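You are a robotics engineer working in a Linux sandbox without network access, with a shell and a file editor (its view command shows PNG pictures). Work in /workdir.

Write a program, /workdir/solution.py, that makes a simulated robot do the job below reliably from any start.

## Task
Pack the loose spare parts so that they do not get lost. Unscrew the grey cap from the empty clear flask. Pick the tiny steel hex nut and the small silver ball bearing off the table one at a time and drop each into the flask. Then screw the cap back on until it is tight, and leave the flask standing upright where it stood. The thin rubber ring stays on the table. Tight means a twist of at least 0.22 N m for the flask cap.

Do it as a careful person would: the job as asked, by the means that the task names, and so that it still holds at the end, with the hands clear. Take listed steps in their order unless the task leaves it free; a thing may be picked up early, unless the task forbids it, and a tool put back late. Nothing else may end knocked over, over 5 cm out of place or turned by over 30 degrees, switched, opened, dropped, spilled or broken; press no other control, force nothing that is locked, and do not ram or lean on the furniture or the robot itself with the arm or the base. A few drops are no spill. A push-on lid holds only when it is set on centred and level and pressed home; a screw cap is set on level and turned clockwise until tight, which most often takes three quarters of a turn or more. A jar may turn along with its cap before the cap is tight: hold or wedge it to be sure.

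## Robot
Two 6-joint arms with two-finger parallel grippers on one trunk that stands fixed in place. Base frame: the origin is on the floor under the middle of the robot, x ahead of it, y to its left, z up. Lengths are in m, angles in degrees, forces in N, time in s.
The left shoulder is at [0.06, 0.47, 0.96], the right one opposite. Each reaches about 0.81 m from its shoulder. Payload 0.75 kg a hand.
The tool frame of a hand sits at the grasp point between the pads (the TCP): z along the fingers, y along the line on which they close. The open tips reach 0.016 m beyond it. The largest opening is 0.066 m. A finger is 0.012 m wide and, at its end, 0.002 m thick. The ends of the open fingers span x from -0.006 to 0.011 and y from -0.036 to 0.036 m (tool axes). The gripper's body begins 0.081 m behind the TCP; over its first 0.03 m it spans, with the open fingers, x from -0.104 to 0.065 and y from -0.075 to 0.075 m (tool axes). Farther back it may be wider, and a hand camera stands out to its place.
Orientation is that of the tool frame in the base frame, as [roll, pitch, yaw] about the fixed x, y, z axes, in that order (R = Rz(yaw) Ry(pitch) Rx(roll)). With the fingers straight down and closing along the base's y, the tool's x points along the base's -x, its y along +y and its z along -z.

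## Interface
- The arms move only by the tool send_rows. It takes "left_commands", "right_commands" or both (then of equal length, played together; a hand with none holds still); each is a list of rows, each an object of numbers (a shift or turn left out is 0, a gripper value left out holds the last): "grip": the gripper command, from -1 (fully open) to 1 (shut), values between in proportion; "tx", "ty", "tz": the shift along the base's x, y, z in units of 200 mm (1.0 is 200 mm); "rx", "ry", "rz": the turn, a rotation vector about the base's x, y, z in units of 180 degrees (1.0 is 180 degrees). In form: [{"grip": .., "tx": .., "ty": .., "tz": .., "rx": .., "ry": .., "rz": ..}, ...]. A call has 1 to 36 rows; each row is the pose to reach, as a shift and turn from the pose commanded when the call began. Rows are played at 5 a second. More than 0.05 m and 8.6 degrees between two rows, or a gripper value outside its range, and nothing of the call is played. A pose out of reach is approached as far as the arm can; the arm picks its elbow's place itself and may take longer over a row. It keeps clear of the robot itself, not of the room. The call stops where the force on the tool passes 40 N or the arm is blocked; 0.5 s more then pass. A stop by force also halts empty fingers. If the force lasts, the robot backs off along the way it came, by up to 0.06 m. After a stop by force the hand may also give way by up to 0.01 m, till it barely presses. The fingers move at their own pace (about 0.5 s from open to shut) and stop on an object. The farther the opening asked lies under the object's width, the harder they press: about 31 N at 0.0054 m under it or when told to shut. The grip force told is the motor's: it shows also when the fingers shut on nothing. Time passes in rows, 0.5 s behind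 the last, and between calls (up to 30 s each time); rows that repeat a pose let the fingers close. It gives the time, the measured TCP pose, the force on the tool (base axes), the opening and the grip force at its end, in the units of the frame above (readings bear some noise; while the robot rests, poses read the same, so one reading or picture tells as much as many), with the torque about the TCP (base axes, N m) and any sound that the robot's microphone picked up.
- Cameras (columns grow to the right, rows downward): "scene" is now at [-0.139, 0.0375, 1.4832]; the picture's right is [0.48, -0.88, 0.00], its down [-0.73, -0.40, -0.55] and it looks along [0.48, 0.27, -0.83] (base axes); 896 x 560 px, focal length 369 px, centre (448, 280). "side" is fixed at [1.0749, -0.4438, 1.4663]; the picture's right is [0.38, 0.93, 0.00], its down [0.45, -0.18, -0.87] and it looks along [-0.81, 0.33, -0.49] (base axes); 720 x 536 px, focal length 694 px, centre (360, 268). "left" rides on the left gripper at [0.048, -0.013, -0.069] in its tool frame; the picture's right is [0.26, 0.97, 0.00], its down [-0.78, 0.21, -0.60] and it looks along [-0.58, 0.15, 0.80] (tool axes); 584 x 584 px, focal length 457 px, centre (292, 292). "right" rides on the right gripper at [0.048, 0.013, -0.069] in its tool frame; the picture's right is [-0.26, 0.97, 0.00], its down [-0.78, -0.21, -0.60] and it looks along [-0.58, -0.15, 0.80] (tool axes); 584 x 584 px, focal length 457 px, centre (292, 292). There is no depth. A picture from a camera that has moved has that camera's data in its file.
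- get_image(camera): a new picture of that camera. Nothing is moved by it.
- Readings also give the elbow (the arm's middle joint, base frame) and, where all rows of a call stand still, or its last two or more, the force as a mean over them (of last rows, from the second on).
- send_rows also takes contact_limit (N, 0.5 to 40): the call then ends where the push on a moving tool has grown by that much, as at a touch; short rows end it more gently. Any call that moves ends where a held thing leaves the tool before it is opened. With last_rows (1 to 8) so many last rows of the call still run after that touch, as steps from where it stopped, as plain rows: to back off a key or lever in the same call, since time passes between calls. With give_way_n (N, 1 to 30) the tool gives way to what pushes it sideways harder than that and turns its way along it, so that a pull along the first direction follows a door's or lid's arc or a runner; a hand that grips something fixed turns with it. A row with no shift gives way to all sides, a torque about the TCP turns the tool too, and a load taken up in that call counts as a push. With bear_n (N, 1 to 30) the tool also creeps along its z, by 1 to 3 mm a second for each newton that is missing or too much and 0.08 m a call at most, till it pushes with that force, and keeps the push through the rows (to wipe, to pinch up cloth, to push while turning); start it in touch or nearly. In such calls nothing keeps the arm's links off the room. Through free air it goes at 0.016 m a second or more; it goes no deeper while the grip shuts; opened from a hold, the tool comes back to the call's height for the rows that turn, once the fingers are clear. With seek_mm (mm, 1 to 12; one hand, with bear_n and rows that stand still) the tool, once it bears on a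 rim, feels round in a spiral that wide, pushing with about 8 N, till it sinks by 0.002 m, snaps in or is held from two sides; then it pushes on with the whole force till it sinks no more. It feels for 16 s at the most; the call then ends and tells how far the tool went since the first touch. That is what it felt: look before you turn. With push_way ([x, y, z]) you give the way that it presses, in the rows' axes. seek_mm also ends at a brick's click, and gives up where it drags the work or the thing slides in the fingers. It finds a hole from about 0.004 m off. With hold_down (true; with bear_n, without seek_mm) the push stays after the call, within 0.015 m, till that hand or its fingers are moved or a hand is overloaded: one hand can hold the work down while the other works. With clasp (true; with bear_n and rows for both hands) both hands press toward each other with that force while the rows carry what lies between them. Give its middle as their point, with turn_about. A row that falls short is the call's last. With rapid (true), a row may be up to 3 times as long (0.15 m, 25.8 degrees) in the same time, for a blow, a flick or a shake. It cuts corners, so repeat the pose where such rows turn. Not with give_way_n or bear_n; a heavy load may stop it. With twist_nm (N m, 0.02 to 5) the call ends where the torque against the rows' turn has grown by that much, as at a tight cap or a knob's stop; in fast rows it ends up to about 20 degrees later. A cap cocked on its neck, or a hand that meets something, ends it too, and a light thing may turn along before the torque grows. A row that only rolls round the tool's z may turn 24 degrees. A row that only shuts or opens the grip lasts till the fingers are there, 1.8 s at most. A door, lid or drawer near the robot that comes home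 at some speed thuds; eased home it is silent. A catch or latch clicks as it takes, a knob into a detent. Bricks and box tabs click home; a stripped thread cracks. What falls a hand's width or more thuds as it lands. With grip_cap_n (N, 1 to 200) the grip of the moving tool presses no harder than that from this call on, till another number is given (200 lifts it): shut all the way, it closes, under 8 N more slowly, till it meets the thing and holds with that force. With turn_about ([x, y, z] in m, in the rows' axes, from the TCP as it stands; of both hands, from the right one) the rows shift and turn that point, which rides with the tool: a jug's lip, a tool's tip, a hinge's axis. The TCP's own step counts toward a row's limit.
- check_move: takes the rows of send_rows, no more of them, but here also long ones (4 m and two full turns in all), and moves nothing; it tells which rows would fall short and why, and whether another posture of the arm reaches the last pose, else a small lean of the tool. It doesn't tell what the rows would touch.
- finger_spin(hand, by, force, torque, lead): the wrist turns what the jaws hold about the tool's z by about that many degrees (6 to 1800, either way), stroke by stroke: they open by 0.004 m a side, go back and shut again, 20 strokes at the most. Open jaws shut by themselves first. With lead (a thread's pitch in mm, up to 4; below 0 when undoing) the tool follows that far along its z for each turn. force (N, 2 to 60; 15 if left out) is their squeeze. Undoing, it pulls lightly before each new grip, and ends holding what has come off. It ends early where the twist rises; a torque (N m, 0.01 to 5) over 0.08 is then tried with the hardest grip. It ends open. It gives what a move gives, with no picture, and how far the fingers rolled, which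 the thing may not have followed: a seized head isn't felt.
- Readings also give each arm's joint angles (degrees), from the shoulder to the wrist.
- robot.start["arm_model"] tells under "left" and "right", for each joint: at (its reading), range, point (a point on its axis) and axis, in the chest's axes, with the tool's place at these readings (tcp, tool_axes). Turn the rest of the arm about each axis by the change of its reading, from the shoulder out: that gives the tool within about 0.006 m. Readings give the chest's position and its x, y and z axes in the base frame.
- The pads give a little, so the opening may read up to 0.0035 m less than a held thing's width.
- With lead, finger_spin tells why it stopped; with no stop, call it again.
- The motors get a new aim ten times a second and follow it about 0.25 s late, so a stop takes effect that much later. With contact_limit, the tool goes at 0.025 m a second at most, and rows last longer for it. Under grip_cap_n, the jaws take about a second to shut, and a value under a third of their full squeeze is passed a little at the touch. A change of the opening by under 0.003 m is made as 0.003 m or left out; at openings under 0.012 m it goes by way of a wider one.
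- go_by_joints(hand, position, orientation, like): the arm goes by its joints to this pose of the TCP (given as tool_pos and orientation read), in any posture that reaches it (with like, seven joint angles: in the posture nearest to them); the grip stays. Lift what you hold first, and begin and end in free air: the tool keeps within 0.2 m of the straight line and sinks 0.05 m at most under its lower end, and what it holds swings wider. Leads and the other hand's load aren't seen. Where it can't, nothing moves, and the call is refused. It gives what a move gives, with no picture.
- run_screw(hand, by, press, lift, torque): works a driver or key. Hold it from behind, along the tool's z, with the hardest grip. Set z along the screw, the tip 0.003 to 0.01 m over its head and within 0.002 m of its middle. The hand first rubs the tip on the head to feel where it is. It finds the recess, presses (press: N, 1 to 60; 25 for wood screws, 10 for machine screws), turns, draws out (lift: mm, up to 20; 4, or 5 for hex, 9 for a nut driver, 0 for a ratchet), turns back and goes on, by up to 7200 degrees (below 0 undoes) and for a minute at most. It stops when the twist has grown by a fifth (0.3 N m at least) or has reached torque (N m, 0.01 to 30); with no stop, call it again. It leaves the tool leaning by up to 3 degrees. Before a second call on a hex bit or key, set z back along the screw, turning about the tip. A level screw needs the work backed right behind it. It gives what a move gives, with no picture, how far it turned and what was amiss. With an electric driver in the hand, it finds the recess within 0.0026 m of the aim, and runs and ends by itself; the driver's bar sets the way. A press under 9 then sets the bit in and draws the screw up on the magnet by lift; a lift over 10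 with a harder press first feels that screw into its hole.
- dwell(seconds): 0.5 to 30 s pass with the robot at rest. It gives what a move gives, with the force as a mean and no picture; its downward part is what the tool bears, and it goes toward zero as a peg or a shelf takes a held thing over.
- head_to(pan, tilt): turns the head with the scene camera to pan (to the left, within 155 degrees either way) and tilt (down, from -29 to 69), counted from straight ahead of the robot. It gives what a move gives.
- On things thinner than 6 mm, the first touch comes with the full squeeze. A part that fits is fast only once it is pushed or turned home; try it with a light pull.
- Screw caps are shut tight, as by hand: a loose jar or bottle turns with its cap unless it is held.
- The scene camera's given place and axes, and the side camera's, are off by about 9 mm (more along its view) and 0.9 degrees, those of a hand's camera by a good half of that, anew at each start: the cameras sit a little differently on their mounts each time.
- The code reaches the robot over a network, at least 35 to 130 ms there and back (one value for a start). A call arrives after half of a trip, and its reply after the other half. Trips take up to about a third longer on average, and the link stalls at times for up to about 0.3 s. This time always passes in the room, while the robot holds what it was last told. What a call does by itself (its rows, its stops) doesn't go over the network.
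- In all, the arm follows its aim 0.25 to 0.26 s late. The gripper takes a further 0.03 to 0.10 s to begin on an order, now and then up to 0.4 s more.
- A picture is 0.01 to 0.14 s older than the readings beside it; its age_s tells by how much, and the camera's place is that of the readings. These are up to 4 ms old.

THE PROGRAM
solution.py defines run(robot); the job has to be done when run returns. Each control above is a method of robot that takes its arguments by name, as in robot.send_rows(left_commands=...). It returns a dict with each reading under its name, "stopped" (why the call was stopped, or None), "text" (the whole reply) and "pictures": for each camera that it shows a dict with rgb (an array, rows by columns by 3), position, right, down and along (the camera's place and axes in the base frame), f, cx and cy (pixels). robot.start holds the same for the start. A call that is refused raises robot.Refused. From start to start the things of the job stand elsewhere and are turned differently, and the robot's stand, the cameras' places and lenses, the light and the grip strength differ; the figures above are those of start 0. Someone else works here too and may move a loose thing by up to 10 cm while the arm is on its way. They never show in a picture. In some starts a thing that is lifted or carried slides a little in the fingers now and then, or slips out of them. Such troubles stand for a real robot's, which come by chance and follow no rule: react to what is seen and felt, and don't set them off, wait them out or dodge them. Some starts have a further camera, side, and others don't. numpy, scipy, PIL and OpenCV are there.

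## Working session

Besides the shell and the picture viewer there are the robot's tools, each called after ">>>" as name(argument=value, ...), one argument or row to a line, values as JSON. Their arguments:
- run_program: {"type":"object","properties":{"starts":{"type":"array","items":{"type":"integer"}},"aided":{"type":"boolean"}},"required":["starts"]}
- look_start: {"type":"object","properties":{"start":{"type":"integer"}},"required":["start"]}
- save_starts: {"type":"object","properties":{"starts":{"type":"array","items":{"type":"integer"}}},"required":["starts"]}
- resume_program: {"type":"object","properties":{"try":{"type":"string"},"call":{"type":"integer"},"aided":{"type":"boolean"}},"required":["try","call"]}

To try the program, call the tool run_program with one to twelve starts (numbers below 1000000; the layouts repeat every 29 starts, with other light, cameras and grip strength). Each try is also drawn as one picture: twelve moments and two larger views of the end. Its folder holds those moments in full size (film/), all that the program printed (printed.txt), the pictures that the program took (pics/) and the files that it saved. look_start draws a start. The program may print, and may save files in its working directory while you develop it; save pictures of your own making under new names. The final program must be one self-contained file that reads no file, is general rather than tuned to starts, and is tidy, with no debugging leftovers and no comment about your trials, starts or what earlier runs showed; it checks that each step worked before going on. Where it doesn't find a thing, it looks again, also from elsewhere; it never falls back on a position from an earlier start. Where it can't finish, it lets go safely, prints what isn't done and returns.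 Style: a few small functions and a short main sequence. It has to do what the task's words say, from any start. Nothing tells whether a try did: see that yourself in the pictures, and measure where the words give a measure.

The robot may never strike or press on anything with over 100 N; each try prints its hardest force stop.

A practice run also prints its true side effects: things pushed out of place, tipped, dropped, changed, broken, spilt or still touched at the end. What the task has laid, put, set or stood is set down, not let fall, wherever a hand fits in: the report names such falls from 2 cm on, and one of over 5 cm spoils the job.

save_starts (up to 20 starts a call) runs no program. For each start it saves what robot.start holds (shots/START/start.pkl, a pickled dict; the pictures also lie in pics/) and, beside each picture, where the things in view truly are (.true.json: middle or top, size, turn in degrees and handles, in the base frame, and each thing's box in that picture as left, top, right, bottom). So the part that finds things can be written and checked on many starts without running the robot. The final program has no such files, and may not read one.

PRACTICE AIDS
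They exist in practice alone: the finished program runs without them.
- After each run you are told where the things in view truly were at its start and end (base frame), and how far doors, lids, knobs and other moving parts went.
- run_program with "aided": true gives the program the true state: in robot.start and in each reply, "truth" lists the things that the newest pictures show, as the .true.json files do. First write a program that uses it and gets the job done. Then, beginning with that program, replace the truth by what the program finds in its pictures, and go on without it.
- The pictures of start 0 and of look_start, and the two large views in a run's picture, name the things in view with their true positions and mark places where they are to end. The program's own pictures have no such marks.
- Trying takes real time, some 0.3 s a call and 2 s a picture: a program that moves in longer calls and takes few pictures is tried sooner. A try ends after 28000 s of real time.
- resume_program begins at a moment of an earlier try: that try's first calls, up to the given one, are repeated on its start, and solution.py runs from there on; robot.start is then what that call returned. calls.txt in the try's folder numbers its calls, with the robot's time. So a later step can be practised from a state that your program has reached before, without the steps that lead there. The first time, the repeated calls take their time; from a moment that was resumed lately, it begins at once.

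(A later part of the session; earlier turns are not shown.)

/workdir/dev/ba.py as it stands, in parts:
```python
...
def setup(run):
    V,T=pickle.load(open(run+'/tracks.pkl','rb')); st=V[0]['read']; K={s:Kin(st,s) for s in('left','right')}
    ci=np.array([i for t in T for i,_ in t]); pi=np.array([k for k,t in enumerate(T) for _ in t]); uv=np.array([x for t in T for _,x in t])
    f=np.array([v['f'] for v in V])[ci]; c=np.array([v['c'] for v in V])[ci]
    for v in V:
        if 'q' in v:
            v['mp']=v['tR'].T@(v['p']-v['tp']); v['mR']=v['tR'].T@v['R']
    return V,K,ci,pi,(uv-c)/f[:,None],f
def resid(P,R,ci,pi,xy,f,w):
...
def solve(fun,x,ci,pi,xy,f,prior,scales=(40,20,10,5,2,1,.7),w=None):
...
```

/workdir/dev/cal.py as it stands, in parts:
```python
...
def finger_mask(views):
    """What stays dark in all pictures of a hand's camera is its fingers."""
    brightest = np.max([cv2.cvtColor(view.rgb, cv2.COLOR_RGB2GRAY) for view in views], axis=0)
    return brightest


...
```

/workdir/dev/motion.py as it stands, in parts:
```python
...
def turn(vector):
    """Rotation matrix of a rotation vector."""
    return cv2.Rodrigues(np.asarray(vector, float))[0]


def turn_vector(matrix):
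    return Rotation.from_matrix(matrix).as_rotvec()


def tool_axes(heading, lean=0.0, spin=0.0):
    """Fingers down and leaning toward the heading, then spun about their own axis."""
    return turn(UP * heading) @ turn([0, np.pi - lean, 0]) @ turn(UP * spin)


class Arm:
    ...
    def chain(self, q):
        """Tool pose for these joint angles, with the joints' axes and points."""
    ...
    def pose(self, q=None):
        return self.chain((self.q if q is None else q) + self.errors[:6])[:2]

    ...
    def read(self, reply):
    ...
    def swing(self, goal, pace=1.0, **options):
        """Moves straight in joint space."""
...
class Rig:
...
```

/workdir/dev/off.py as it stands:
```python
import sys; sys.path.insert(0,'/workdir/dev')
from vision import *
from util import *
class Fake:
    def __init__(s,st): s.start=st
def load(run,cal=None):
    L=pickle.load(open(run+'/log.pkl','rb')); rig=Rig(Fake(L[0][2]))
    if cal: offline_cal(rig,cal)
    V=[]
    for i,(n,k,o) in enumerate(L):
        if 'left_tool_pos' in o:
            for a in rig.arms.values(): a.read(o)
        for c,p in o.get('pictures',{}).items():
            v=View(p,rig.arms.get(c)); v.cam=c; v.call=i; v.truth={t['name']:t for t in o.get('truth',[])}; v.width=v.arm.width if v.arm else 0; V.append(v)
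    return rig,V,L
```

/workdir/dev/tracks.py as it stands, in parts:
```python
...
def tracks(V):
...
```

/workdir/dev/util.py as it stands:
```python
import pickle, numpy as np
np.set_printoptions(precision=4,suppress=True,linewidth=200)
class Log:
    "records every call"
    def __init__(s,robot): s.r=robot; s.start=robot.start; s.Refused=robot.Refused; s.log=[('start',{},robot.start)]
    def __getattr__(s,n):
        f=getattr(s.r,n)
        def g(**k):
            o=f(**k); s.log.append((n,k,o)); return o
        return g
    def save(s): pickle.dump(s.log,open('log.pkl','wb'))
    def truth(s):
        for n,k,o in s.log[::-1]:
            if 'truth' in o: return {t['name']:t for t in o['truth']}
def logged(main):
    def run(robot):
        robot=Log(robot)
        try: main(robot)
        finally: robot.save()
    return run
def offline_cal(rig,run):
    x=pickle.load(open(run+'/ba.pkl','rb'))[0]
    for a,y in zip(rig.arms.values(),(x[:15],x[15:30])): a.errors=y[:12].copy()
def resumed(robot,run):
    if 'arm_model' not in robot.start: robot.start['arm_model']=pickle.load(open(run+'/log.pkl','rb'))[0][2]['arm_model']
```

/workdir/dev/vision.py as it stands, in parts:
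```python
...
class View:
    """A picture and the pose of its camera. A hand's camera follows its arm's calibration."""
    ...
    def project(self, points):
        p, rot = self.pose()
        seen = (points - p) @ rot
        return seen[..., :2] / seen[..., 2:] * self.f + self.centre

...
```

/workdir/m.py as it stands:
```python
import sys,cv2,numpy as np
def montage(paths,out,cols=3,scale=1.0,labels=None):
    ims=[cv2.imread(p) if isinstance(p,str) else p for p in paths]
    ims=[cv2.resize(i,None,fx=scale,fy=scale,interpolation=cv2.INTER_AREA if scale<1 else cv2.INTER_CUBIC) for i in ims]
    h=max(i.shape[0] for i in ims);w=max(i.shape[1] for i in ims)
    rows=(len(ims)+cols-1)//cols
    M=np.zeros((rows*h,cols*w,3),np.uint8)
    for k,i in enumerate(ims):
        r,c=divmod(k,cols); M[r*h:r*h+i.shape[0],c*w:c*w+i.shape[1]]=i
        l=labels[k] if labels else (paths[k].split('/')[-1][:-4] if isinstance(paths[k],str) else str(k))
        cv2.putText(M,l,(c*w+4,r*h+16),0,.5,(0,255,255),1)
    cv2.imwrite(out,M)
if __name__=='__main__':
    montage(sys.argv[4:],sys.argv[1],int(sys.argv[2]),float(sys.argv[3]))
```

View /workdir/v/a.png

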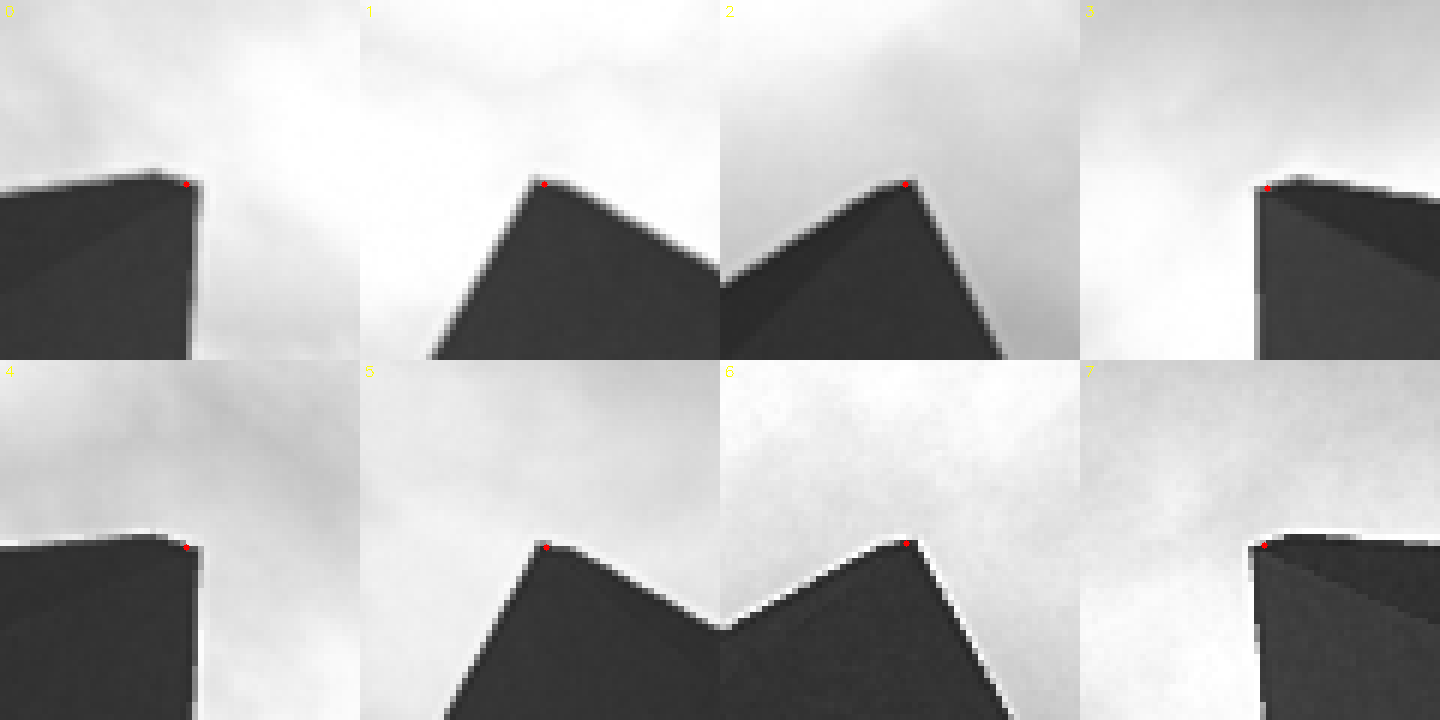

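```bash
cd /workdir; cat > dev/t4.py <<'EOF'
from off import *
from cal import *
for st in(0,6,3):
    S=pickle.load(open(f'shots/{st}/start.pkl','rb')); rig=Rig(Fake(S))
    for a in rig.arms.values():
        p,R,ax,pt=a.chain(a.q); print(st,a.side,'axis in tool',R.T@ax[5],'point',R.T@(pt[5]-p),'wrist',R.T@(pt[4]-p), a.points[0],a.points[1])
rig,V,L=load('runs/004_start0','runs/004_start0'); v=[v for v in V if v.cam=='left'][3]; e=v.arm.errors
t=np.array([[152,211],[452,281.]]); d=np.c_[(t-v.centre)/v.f,[1,1]]@(turn(e[9:12])@v.axes).T; o=v.place+e[6:9]; print(((o+d*((.016-o[2])/d[:,2:]))*1e3).round(2))
import json,glob
for st in range(29):
    T={}
    for f in glob.glob(f'shots/{st}/pics/*.true.json'):
        for t in json.load(open(f))['things']: T[t['name']]=t
    print(st,*[(k[:7],T[k]['centre'][:2]) for k in T if 'cap' not in k],T['water flask']['foot_top_z'])
EOF
python3 dev/t4.py
```

```text
0 left axis in tool [-0.0008  0.     -1.    ] point [ 0.0001 -0.     -0.095 ] wrist [-0.0001 -0.     -0.1998] [0.06  0.47  0.912] [0.06 0.47 0.96]
0 right axis in tool [0.0008 0.     1.    ] point [-0.     0.    -0.095] wrist [-0.0001  0.0001 -0.1997] [ 0.06   -0.47    0.9119] [ 0.06 -0.47  0.96]
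6 left axis in tool [-0.0008  0.     -1.    ] point [ 0.    -0.    -0.095] wrist [-0.0001 -0.     -0.1997] [0.0599 0.47   0.9122] [0.0599 0.47   0.9602]
6 right axis in tool [0.0008 0.     1.    ] point [-0.    -0.    -0.095] wrist [-0.0001  0.     -0.1997] [ 0.0599 -0.47    0.9121] [ 0.0599 -0.47    0.9602]
3 left axis in tool [-0.0008  0.     -1.    ] point [ 0.     0.    -0.095] wrist [-0.0001 -0.     -0.1997] [0.0601 0.4699 0.9121] [0.0601 0.4699 0.9602]
3 right axis in tool [0.0008 0.     1.    ] point [ 0.0001 -0.     -0.095 ] wrist [-0.0001 -0.0001 -0.1998] [ 0.0601 -0.4701  0.9122] [ 0.0601 -0.4701  0.9602]
[[  0.46 -32.1   16.  ]
 [  0.5   32.95  16.  ]]
0 ('water f', [0.466, 0.112]) ('small b', [0.399, 0.247]) ('steel n', [0.592, 0.061]) [0.8, 0.974]
1 ('water f', [0.361, -0.082]) ('small b', [0.439, 0.104]) ('steel n', [0.474, -0.184]) ('o-ring', [0.525, -0.3]) [0.8, 0.974]
2 ('water f', [0.486, 0.02]) ('small b', [0.422, 0.181]) ('steel n', [0.616, -0.118]) [0.8, 0.974]
3 ('water f', [0.305, 0.009]) ('small b', [0.321, 0.111]) ('steel n', [0.419, -0.213]) ('o-ring', [0.486, -0.25]) [0.8, 0.974]
4 ('water f', [0.263, 0.017]) ('small b', [0.278, 0.235]) ('steel n', [0.35, -0.153]) [0.8, 0.974]
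5 ('water f', [0.604, -0.107]) ('small b', [0.512, 0.113]) ('steel n', [0.659, -0.201]) [0.8, 0.974]
6 ('water f', [0.421, 0.093]) ('small b', [0.456, 0.207]) ('steel n', [0.511, -0.067]) [0.8, 0.974]
7 ('water f', [0.488, -0.111]) ('small b', [0.343, 0.007]) ('steel n', [0.55, -0.207]) [0.8, 0.974]
8 ('water f', [0.352, 0.183]) ('small b', [0.472, 0.201]) ('steel n', [0.497, -0.048]) [0.8, 0.974]
9 ('water f', [0.287, 0.209]) ('small b', [0.37, 0.299]) ('steel n', [0.458, -0.042]) [0.8, 0.974]
10 ('water f', [0.31, -0.063]) ('small b', [0.349, 0.003]) ('steel n', [0.401, -0.087]) [0.8, 0.974]
11 ('water f', [0.525, -0.066]) ('small b', [0.554, 0.082]) ('steel n', [0.572, -0.169]) [0.8, 0.974]
12 ('water f', [0.359, 0.021]) ('small b', [0.362, 0.115]) ('steel n', [0.53, -0.064]) ('o-ring', [0.53, -0.149]) [0.8, 0.974]
13 ('water f', [0.265, -0.089]) ('small b', [0.245, 0.017]) ('steel n', [0.294, -0.206]) ('o-ring', [0.466, -0.3]) [0.8, 0.974]
14 ('water f', [0.411, 0.133]) ('small b', [0.463, 0.239]) ('steel n', [0.501, -0.045]) [0.8, 0.974]
15 ('water f', [0.327, 0.024]) ('small b', [0.468, 0.178]) ('steel n', [0.53, -0.155]) [0.8, 0.974]
16 ('water f', [0.337, -0.004]) ('small b', [0.293, 0.073]) ('steel n', [0.432, -0.116]) [0.8, 0.974]
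17 ('water f', [0.41, -0.027]) ('small b', [0.334, 0.208]) ('steel n', [0.466, -0.155]) [0.8, 0.974]
18 ('water f', [0.301, 0.095]) ('small b', [0.371, 0.252]) ('steel n', [0.555, -0.065]) [0.8, 0.974]
19 ('water f', [0.45, 0.058]) ('small b', [0.365, 0.184]) ('steel n', [0.615, -0.08]) [0.8, 0.974]
20 ('water f', [0.515, -0.11]) ('small b', [0.431, 0.052]) ('steel n', [0.637, -0.153]) [0.8, 0.974]
21 ('water f', [0.468, 0.218]) ('small b', [0.393, 0.247]) ('steel n', [0.569, -0.063]) [0.8, 0.974]
22 ('water f', [0.521, 0.021]) ('small b', [0.525, 0.117]) ('steel n', [0.551, -0.283]) [0.8, 0.974]
23 ('water f', [0.502, 0.016]) ('small b', [0.478, 0.133]) ('steel n', [0.636, -0.138]) [0.8, 0.974]
24 ('water f', [0.413, 0.053]) ('small b', [0.397, 0.126]) ('steel n', [0.542, -0.165]) [0.8, 0.974]
25 ('water f', [0.494, 0.162]) ('small b', [0.344, 0.208]) ('steel n', [0.61, -0.099]) [0.8, 0.974]
26 ('water f', [0.495, -0.039]) ('small b', [0.38, 0.103]) ('steel n', [0.564, -0.165]) [0.8, 0.974]
27 ('water f', [0.345, -0.059]) ('small b', [0.298, 0.024]) ('steel n', [0.455, -0.206]) [0.8, 0.974]
28 ('water f', [0.428, -0.012]) ('small b', [0.484, 0.138]) ('steel n', [0.521, -0.094]) [0.8, 0.974]
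```

```bash
cd /workdir; cat > dev/t5.py <<'EOF'
from off import *
sys.path.insert(0,'/workdir'); from m import montage
HAND=np.array([[.004,.034,.008,.009],[.003,.04,-.015,.014],[0,.046,-.045,.024],[0,.055,-.085,.033],[0,0,-.1,.05],[.045,0,-.09,.03],[-.055,0,-.11,.035],[-.095,0,-.11,.04],[0,0,-.15,.05],[0,0,-.2,.05]])
HAND=np.r_[HAND,HAND[:4]*[1,-1,1,1]]
L=pickle.load(open('runs/009_start0/log.pkl','rb')); rig=Rig(Fake(L[0][2])); offline_cal(rig,'runs/004_start0')
x=pickle.load(open('runs/004_start0/ba.pkl','rb'))[0]; V0=pickle.load(open('runs/004_start0/tracks.pkl','rb'))[0]; fixed=[v['cam'] for v in V0 if 'q' not in v]; print(fixed)
ims=[]
for i,(n,k,o) in enumerate(L):
    if 'left_tool_pos' in o:
        for a in rig.arms.values(): a.read(o)
    for c,p in o.get('pictures',{}).items():
        if c in('side','right') and i in(4,10,30,46,52) or c=='left' and i==26:
            v=View(p,rig.arms.get(c))
            if c=='side': v.errors=x[30+6*fixed.index('side'):][:6]
            S=2.5 if c=='side' else 1.3
            im=cv2.resize(v.rgb[...,::-1],None,fx=S,fy=S,interpolation=cv2.INTER_CUBIC); im=np.clip((im/255.)**.6*255,0,255).astype(np.uint8)
            for a in rig.arms.values():
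                if a.side==c: continue
                P,R=a.pose()
                for h in HAND:
                    X=P+R@h[:3]; u=v.project(X); cv2.circle(im,tuple(((u+.5)*S).astype(int)),int(S*h[3]*v.f/np.linalg.norm(X-v.pose()[0])),(0,0,255),1)
            if c=='side':
                u=(v.project(np.array([.43,.12,1.0]))*S).astype(int); im=im[max(0,u[1]-380):u[1]+380,u[0]-380:u[0]+380]
            ims.append(im); print(i,c)
montage(ims,'v/a.png',3,.85)
EOF
python3 dev/t5.py
```

```text
['scene', 'side', 'scene']
10 side
26 left
30 side
46 side
52 side
```

View /workdir/v/a.png

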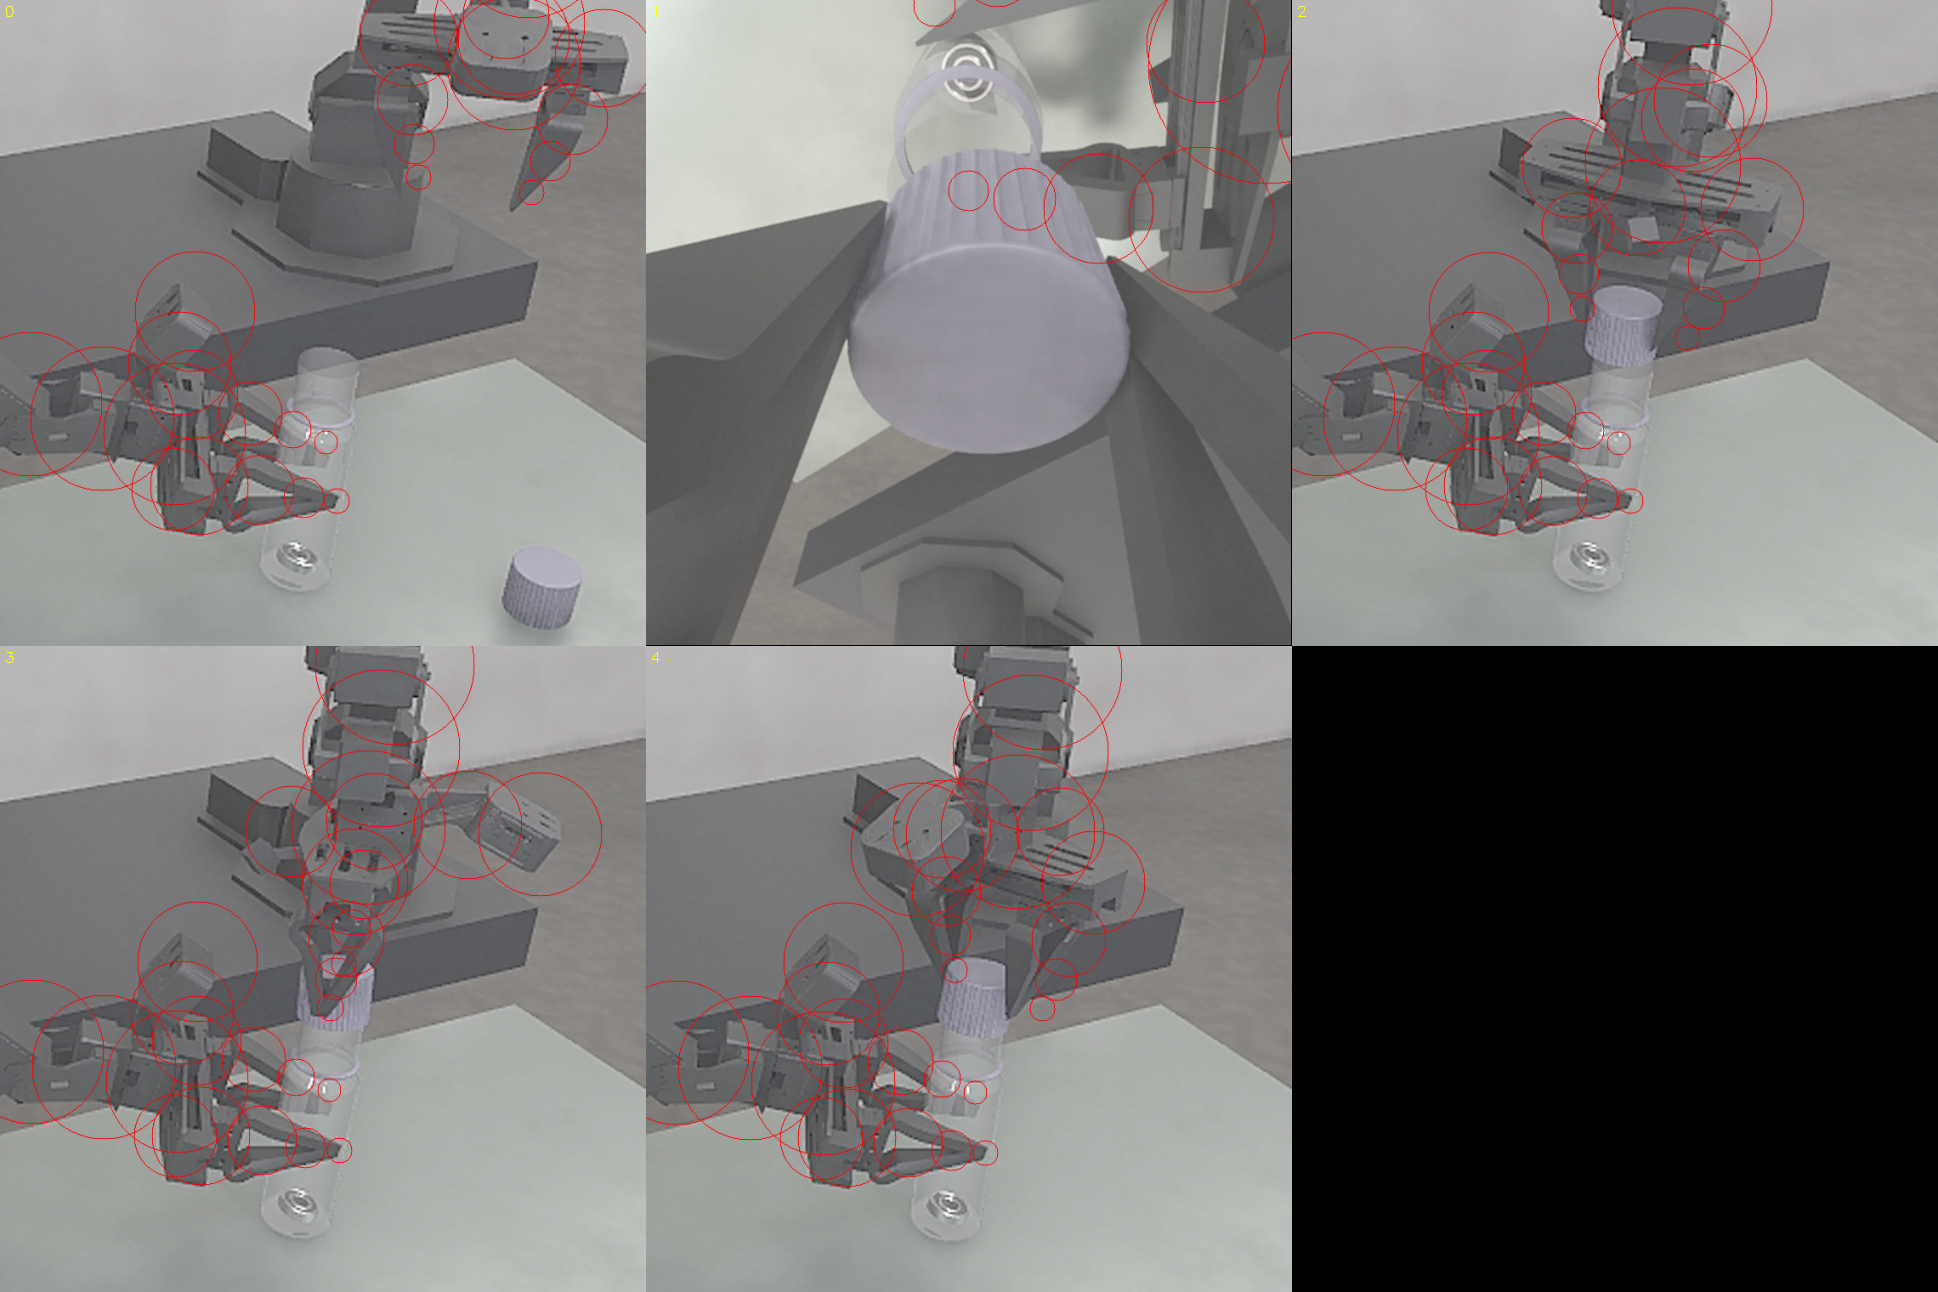

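```bash
cd /workdir; cat > dev/design.py <<'EOF'
from off import *
from cal import *
import ba
HAND=np.array([[.004,.034,.008,.009],[.003,.04,-.015,.014],[0,.046,-.045,.024],[0,.055,-.085,.033],[0,0,-.1,.05],[.045,0,-.09,.03],[-.055,0,-.11,.035],[-.095,0,-.11,.04],[0,0,-.15,.05],[0,0,-.2,.05]])
HAND=np.r_[HAND,HAND[:4]*[1,-1,1,1]]
seed=int(sys.argv[1]); N=int(sys.argv[2]); rng=np.random.default_rng(seed)
clouds=[]
for run in('runs/004_start0','runs/004_start6'):
    V,K,ci,pi,xy,f=ba.setup(run); x,w,(P,R)=pickle.load(open(run+'/ba.pkl','rb')); r,X=ba.resid(P,R,ci,pi,xy,f,w)
    ok=np.bincount(pi,np.linalg.norm(r,axis=1)<1)>=4; X=X[ok]; X=X[(np.abs(X)<3).all(1)]; clouds.append(X[rng.choice(len(X),260,replace=False)])
    print(len(X),np.percentile(X,[10,50,90],axis=0))
X=np.r_[clouds[0],clouds[1]-[.13,0,0]]
rig,V,L=load('runs/004_start0'); V=[v for v in V if v.arm and v.call>0]
proto={s:[v for v in V if v.cam==s][0] for s in SIDES}
mask={s:cv2.dilate((finger_mask([v for v in V if v.cam==s])<80).astype(np.uint8),np.ones((13,13)))==0 for s in SIDES}
gx,gy=np.meshgrid(np.arange(.22,.73,.05),np.arange(-.42,.43,.06)); G=np.c_[gx.ravel(),gy.ravel(),np.full(gx.size,.8)]
def vis(s,p,R,X):
    v=proto[s]; Y=(X-p)@R; u=Y[:,:2]/Y[:,2:]*v.f+292; ok=(Y[:,2]>0)&(u>8).all(1)&(u<575).all(1); ui=np.clip(u,0,583).astype(int); return ok&mask[s][ui[:,1],ui[:,0]]
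def cam(s,q):
    v=proto[s]; v.q=q; p,R=v.pose(np.zeros(12)); J=np.zeros((6,24)); o=12*(s=='right')
    for k in range(12):
        p1,R1=v.pose(1e-5*np.eye(12)[k]); J[:,o+k]=np.r_[p1-p,turn_vector(R1@R.T)]/1e-5
    d=X-p; n=np.linalg.norm(d,axis=1); g=G-p; gn=np.linalg.norm(g,axis=1)
    cover=vis(s,p,R,G)*np.clip((.68-gn)/.2,0,1)*(-g[:,2]/gn>.55)
    return dict(p=p,J=J,d=d/n[:,None],n=n,ok=vis(s,p,R,X),cover=cover)
A=rig.arms['left']; C=[]
while len(C)<500:
    q=np.radians(rng.uniform([-10,-60,30,-60,30,-100],[75,30,130,60,122,150])); p,R=A.chain(q)[:2]; H=p+HAND[:,:3]@R.T
    if (H[:,2]-HAND[:,3]).min()<1.03 or p[2]>1.3 or p[1]<.03 or p[0]<.15 or R[2,2]>-.6: continue
    c=[cam(s,q) for s in SIDES]
    if min(k['ok'].sum() for k in c)<40 and c[0]['cover'].sum()<25: continue
    C.append((q,c))
cache={}
def pair(a,b):
    key=(id(a),id(b))
    if key not in cache:
        ok=a['ok']&b['ok']&((a['d']*b['d']).sum(1)>np.cos(np.radians(27)))&(abs(np.log(a['n']/b['n']))<.55); F=0
        if ok.sum()>=25:
            u,v=a['d'][ok],b['d'][ok]; t=b['p']-a['p']; s=np.sqrt((np.cross(u,t)**2+np.cross(v,t)**2).sum(1))[:,None]; n=np.cross(u,v)
            Jm=(np.c_[-n,np.cross(u,np.cross(v,t))]@a['J']+np.c_[n,np.cross(v,np.cross(t,u))]@b['J'])/s*457/.8
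            F=Jm.T@Jm*min(.4,40/ok.sum())
        cache[key]=F
    return cache[key]
prior=np.diag(1/np.tile([.03,.01,.01,.05,.04,.04]+[.003]*3+[.007]*3,2)**2)
for k,s in enumerate(SIDES):
    v=proto[s]; px=lambda e:(lambda Y:(Y[:,:2]/Y[:,2:]*457).ravel())((np.array([[.0086,-.033,.016],[.0086,.033,.016]])-v.place-e[6:9])@(turn(e[9:])@v.axes))
    Jm=np.zeros((4,24)); Jm[:,12*k:12*k+12]=np.array([(px(1e-6*e)-px(0*e))/1e-6 for e in np.eye(12)]).T/1.5; prior+=Jm.T@Jm
T=[]
for k,s in enumerate(SIDES):
    a=rig.arms[s]; sg=1-2*k
    for P,lean in[((.42,.15,.96),0),((.3,.1,.96),0),((.55,.1,.81),20),((.35,.1,.81),0),((.45,-.12,.885),80)]:
        P=np.array(P)*[1,sg,1]; h=np.arctan2(*(P-a.shoulder)[1::-1]); q=a.solve(P,tool_axes(h,np.radians(lean)),np.radians([45,0,80,0,90,0])); p,R,ax,pt=a.chain(q)
        J=np.zeros((6,24)); J[:,12*k:12*k+6]=np.hstack([np.cross(ax,p-pt),ax]).T*np.array([1e3]*3+[57*4]*3)[:,None]; T.append(J)
T=np.array(T)
def cost(S,show=False):
    W=[c for i in sorted(S) for c in C[i][1]]; F=prior+sum(pair(a,b) for a,b in itertools.combinations(W,2)); Cv=np.linalg.inv(F)
    var=np.einsum('nij,jk,nik->ni',T,Cv,T); cover=sum(w['cover'] for w in W)
    if show: print(np.sqrt(var.mean(0)),np.degrees(np.sqrt(np.diag(Cv)))[:12]); print(cover.reshape(gx.shape).T.round(1))
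    return var.sum(1).mean()+3*np.mean(np.clip(3-cover,0,3)**2)
S=list(rng.choice(500,N,replace=False))
for it in range(3):
    for k in range(N):
        S[k]=min([i for i in range(500) if i not in S[:k]+S[k+1:]],key=lambda i:cost(S[:k]+[i]+S[k+1:]))
    print(cost(S),flush=True)
cost(S,True)
park=np.radians([0,-19,90,0,109,0]); Q=[C[i][0] for i in S]
wt=np.array([1.5,1.5,1.5,1,1,.8]); best=min(itertools.permutations(range(N)),key=lambda o:sum(np.abs((a-b)*wt).max() for a,b in zip([park]+[Q[i] for i in o],[Q[i] for i in o]+[park])))
for i in best: print(np.degrees(Q[i]).round().astype(int).tolist(),A.chain(Q[i])[0].round(2))
EOF
(OMP_NUM_THREADS=1 OPENBLAS_NUM_THREADS=1 timeout 550 python3 dev/design.py 0 8 > /tmp/d0 2>&1 &  OMP_NUM_THREADS=1 OPENBLAS_NUM_THREADS=1 timeout 550 python3 dev/design.py 1 8 > /tmp/d1 2>&1; wait); cat /tmp/d0 /tmp/d1
```

```text
314 [[ 0.7  -0.34  0.79]
 [ 1.05  0.18  0.83]
 [ 1.41  0.99  0.92]]
Traceback (most recent call last):
  File "/workdir/dev/design.py", line 10, in <module>
    ok=np.bincount(pi,np.linalg.norm(r,axis=1)<1)>=4; X=X[ok]; X=X[(np.abs(X)<3).all(1)]; clouds.append(X[rng.choice(len(X),260,replace=False)])
                                                                                                          ~~~~~~~~~~^^^^^^^^^^^^^^^^^^^^^^^^^^
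  File "numpy/random/_generator.pyx", line 920, in numpy.random._generator.Generator.choice
ValueError: Cannot take a larger sample than population when replace is False
314 [[ 0.7  -0.34  0.79]
 [ 1.05  0.18  0.83]
 [ 1.41  0.99  0.92]]
Traceback (most recent call last):
  File "/workdir/dev/design.py", line 10, in <module>
    ok=np.bincount(pi,np.linalg.norm(r,axis=1)<1)>=4; X=X[ok]; X=X[(np.abs(X)<3).all(1)]; clouds.append(X[rng.choice(len(X),260,replace=False)])
                                                                                                          ~~~~~~~~~~^^^^^^^^^^^^^^^^^^^^^^^^^^
  File "numpy/random/_generator.pyx", line 920, in numpy.random._generator.Generator.choice
ValueError: Cannot take a larger sample than population when replace is False
```

```bash
cd /workdir; sed -i 's/<1)>=4; X=X\[ok\]/<1)>=3; X=X[ok]/; s/X\[rng.choice(len(X),260,replace=False)\]/X[rng.choice(len(X),300)]/' dev/design.py
(OMP_NUM_THREADS=1 OPENBLAS_NUM_THREADS=1 timeout 550 python3 dev/design.py 0 8 > /tmp/d0 2>&1 &  OMP_NUM_THREADS=1 OPENBLAS_NUM_THREADS=1 timeout 550 python3 dev/design.py 1 8 > /tmp/d1 2>&1; wait); cat /tmp/d0 /tmp/d1
```

```text
674 [[ 0.7  -0.36  0.79]
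 [ 1.06  0.2   0.83]
 [ 1.41  1.01  0.96]]
404 [[ 0.71 -0.47  0.8 ]
 [ 1.05  0.12  0.84]
 [ 1.4   0.8   0.92]]
1.6708548474710574
1.5680863791812656
1.5623104407762665
[0.23 0.22 0.24 0.31 0.43 1.  ] [0.03 0.04 0.04 0.02 0.03 0.28 0.01 0.02 0.01 0.02 0.02 0.28]
[[3.  3.2 3.4 2.6 3.8 3.  3.  3.5 3.  3.  3.8 2.6 3.4 3.2 3. ]
 [3.  3.  3.  3.  4.8 3.9 3.8 3.5 3.8 3.9 4.8 3.6 3.  3.  3. ]
 [3.  3.  3.  3.  4.7 4.8 4.7 3.4 4.7 4.8 4.7 3.5 3.  3.  3. ]
 [2.9 2.9 2.9 3.3 4.5 4.5 4.4 5.2 4.4 2.7 4.5 3.3 3.1 2.9 2.9]
 [2.7 2.8 2.9 4.1 6.1 3.5 2.5 2.9 3.5 3.5 5.1 3.1 2.9 2.8 2.8]
 [3.6 2.6 3.7 4.4 4.6 3.7 3.3 4.4 3.  3.1 4.6 4.4 4.7 3.7 2.6]
 [4.3 4.5 3.8 3.  4.  4.  4.6 5.8 4.2 3.6 5.  4.9 4.7 3.6 4.3]
 [3.9 4.8 4.2 3.6 3.6 3.2 4.  5.  5.4 4.2 4.3 4.3 4.5 4.1 3.9]
 [3.3 4.2 3.8 3.8 3.9 3.8 4.2 4.  4.4 4.1 4.4 4.1 3.8 3.7 3.4]
 [2.9 3.6 3.3 4.  3.2 3.2 3.3 3.3 3.4 3.4 3.2 4.1 3.3 3.2 3. ]
 [1.7 2.6 2.7 3.1 3.6 2.4 2.5 2.5 2.5 2.4 3.6 3.1 2.7 2.6 1.7]]
[9, -24, 119, 19, 46, 27] [0.41 0.37 1.08]
[37, 11, 73, 9, 47, 113] [0.5  0.11 1.15]
[69, -11, 94, 8, 77, 39] [0.16 0.12 1.12]
[57, -30, 99, -3, 106, 50] [0.18 0.31 1.16]
[58, -14, 108, -51, 101, -22] [0.31 0.35 1.12]
[54, -16, 101, -22, 112, -34] [0.24 0.34 1.11]
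[60, 19, 48, -17, 92, 12] [0.36 0.07 1.16]
[15, 6, 79, 24, 108, 33] [0.37 0.31 1.1 ]
674 [[ 0.7  -0.36  0.79]
 [ 1.06  0.2   0.83]
 [ 1.41  1.01  0.96]]
404 [[ 0.71 -0.47  0.8 ]
 [ 1.05  0.12  0.84]
 [ 1.4   0.8   0.92]]
2.032036528036353
1.8619657395990972
1.8205474044961403
[0.25 0.24 0.35 0.32 0.44 1.  ] [0.03 0.05 0.06 0.01 0.03 0.28 0.01 0.02 0.02 0.02 0.03 0.28]
[[2.  3.2 2.3 3.3 2.9 3.  2.2 2.2 2.2 3.  1.9 3.3 2.3 3.2 2. ]
 [3.  3.1 3.3 4.3 3.6 4.8 4.1 4.2 4.1 4.8 3.6 4.2 2.3 3.1 3. ]
 [3.  3.1 3.8 3.2 2.5 4.7 5.1 5.1 5.1 4.7 3.5 3.2 3.8 3.1 3. ]
 [2.9 3.2 3.6 4.9 4.2 4.5 4.9 5.  4.9 4.5 3.4 3.1 3.6 3.2 2.9]
 [2.8 3.  3.4 3.7 5.6 4.8 5.2 4.8 4.7 4.3 4.6 3.7 3.4 3.  2.8]
 [2.7 2.8 3.1 3.4 5.2 5.4 4.7 4.9 4.7 4.7 4.2 3.4 4.1 3.8 2.7]
 [3.4 4.6 4.8 3.  4.4 4.9 4.9 6.5 5.  3.2 5.  5.  4.8 4.6 3.4]
 [4.1 4.3 5.4 3.1 4.7 4.  3.6 5.6 4.6 4.2 5.2 3.5 4.4 4.3 4.1]
 [3.7 4.9 4.9 3.8 4.1 3.8 2.9 4.4 3.5 3.8 4.1 3.8 4.9 3.9 3.7]
 [2.2 3.3 4.4 4.2 3.6 3.3 2.9 3.3 3.2 3.3 3.6 3.4 4.4 3.3 2.2]
 [1.5 1.7 2.8 3.1 3.1 2.9 2.4 4.1 2.6 2.9 3.2 3.1 2.8 2.7 1.5]]
[34, -5, 88, -20, 101, -71] [0.36 0.35 1.11]
[8, 22, 42, -6, 93, -89] [0.57 0.42 1.16]
[54, -19, 86, -22, 120, -4] [0.23 0.34 1.19]
[62, 20, 34, 11, 109, 47] [0.24 0.05 1.21]
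[49, 10, 85, -25, 43, 138] [0.46 0.1  1.08]
[50, -6, 96, 34, 52, 86] [0.28 0.07 1.14]
[19, -10, 112, 31, 37, 23] [0.45 0.27 1.07]
[12, -10, 94, 12, 115, 8] [0.29 0.38 1.11]
```

```bash
cd /workdir; cat > solution.py <<'EOF'
import sys; sys.path.insert(0,'/workdir/dev')
from motion import *
from util import *
PARK=np.radians([0,-25,100,0,105,0])
SURVEY=np.radians([[9,-24,119,19,46,27],[37,11,73,9,47,113],[69,-11,94,8,77,39],[57,-30,99,-3,106,50],[58,-14,108,-51,101,-22],[54,-16,101,-22,112,-34],[60,19,48,-17,92,12],[15,6,79,24,108,33]])
@logged
def run(robot):
    rig=Rig(robot)
    for a in rig.arms.values(): a.swing(PARK,pace=1.4)
    robot.head_to(pan=0,tilt=45); robot.get_image(camera='scene')
    for s,a in rig.arms.items():
        for q in SURVEY:
            o=a.swing(q,pace=1.4,rest=2); robot.get_image(camera=s)
            if o['stopped']: print(o['stopped'])
        a.swing(PARK,pace=1.4)
EOF
```

```text
(no output)
```

>>> run_program(
  starts=[4,5,9,13,19,22],
  aided=true,
)

```text
start 4: the program ran to its end; ended at 54 s after 38 calls; force stops 0; side effects: none; picture: runs/010_start4/film.png
truly, at the start (base frame, m): water flask middle [0.263, 0.017, 0.887], turned 155.0 degrees; small ball bearing middle [0.278, 0.235, 0.804], turned 87.0 degrees; steel nut middle [0.35, -0.153, 0.802], turned -85.0 degrees; flask cap middle [0.263, 0.017, 0.959], turned 155.0 degrees
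truly, at the end (base frame, m): water flask middle [0.263, 0.017, 0.887], turned 155.0 degrees; small ball bearing middle [0.278, 0.235, 0.804], turned 87.0 degrees; steel nut middle [0.35, -0.153, 0.802], turned -85.0 degrees

start 5: the program ran to its end; ended at 55 s after 38 calls; force stops 0; side effects: none; picture: runs/010_start5/film.png
truly, at the start (base frame, m): water flask middle [0.604, -0.107, 0.887], turned -172.0 degrees; small ball bearing middle [0.512, 0.113, 0.804], turned -37.0 degrees; steel nut middle [0.659, -0.201, 0.802], turned 126.0 degrees; flask cap middle [0.604, -0.107, 0.959], turned -172.0 degrees
truly, at the end (base frame, m): water flask middle [0.604, -0.107, 0.887], turned -172.0 degrees; small ball bearing middle [0.512, 0.113, 0.804], turned -37.0 degrees; steel nut middle [0.659, -0.201, 0.802], turned 126.0 degrees

start 9: the program ran to its end; ended at 53 s after 38 calls; force stops 0; side effects: none; picture: runs/010_start9/film.png
truly, at the start (base frame, m): water flask middle [0.287, 0.209, 0.887], turned 4.0 degrees; small ball bearing middle [0.37, 0.299, 0.804], turned -10.0 degrees; steel nut middle [0.458, -0.042, 0.802], turned -35.0 degrees; flask cap middle [0.287, 0.209, 0.959], turned 4.0 degrees
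truly, at the end (base frame, m): water flask middle [0.287, 0.209, 0.887], turned 4.0 degrees; small ball bearing middle [0.37, 0.299, 0.804], turned -10.0 degrees; steel nut middle [0.458, -0.042, 0.802], turned -35.0 degrees; flask cap middle [0.287, 0.209, 0.959], turned 4.0 degrees

start 13: the program ran to its end; ended at 55 s after 38 calls; force stops 0; side effects: none; picture: runs/010_start13/film.png
truly, at the start (base frame, m): water flask middle [0.265, -0.089, 0.887], turned -106.0 degrees; small ball bearing middle [0.245, 0.017, 0.804], turned -169.0 degrees; steel nut middle [0.294, -0.206, 0.802], turned -83.0 degrees; flask cap middle [0.265, -0.089, 0.959], turned -106.0 degrees; o-ring middle [0.466, -0.3, 0.801], turned -90.0 degrees
truly, at the end (base frame, m): water flask middle [0.265, -0.089, 0.887], turned -106.0 degrees; small ball bearing middle [0.245, 0.017, 0.804], turned -169.0 degrees; steel nut middle [0.294, -0.206, 0.802], turned -83.0 degrees; flask cap middle [0.265, -0.089, 0.959], turned -106.0 degrees; o-ring middle [0.466, -0.3, 0.801], turned -90.0 degrees

start 19: the program ran to its end; ended at 53 s after 38 calls; force stops 0; side effects: none; picture: runs/010_start19/film.png
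truly, at the start (base frame, m): water flask middle [0.45, 0.058, 0.887], turned -100.0 degrees; small ball bearing middle [0.365, 0.184, 0.804], turned 26.0 degrees; steel nut middle [0.615, -0.08, 0.802], turned 154.0 degrees; flask cap middle [0.45, 0.058, 0.959], turned -100.0 degrees
truly, at the end (base frame, m): water flask middle [0.45, 0.058, 0.887], turned -100.0 degrees; small ball bearing middle [0.365, 0.184, 0.804], turned 26.0 degrees; steel nut middle [0.615, -0.08, 0.802], turned 154.0 degrees

start 22: the program ran to its end; ended at 57 s after 38 calls; force stops 0; side effects: none; picture: runs/010_start22/film.png
truly, at the start (base frame, m): water flask middle [0.521, 0.021, 0.887], turned 97.0 degrees; small ball bearing middle [0.525, 0.117, 0.804], turned -31.0 degrees; steel nut middle [0.551, -0.283, 0.802], turned -94.0 degrees; flask cap middle [0.521, 0.021, 0.959], turned 97.0 degrees
truly, at the end (base frame, m): water flask middle [0.521, 0.021, 0.887], turned 97.0 degrees; small ball bearing middle [0.525, 0.117, 0.804], turned -31.0 degrees; steel nut middle [0.551, -0.283, 0.802], turned -94.0 degrees
```

```bash
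ls /workdir/runs
```

```text
003_start0
004_start0
004_start6
005_start0
006_start0
007_start0
008_start0
009_start0
010_start13
010_start19
010_start22
010_start4
010_start5
010_start9
```

```bash
cd /workdir; python3 m.py v/a.png 6 0.55 $(ls runs/010_start4/pics/*.png | grep -E 'left|right' | tail -16) ; python3 m.py v/b.png 3 0.7 $(for s in 4 5 9 13 19 22; do ls runs/010_start$s/pics/*scene.png | tail -1; done)
```

```text
(no output)
```

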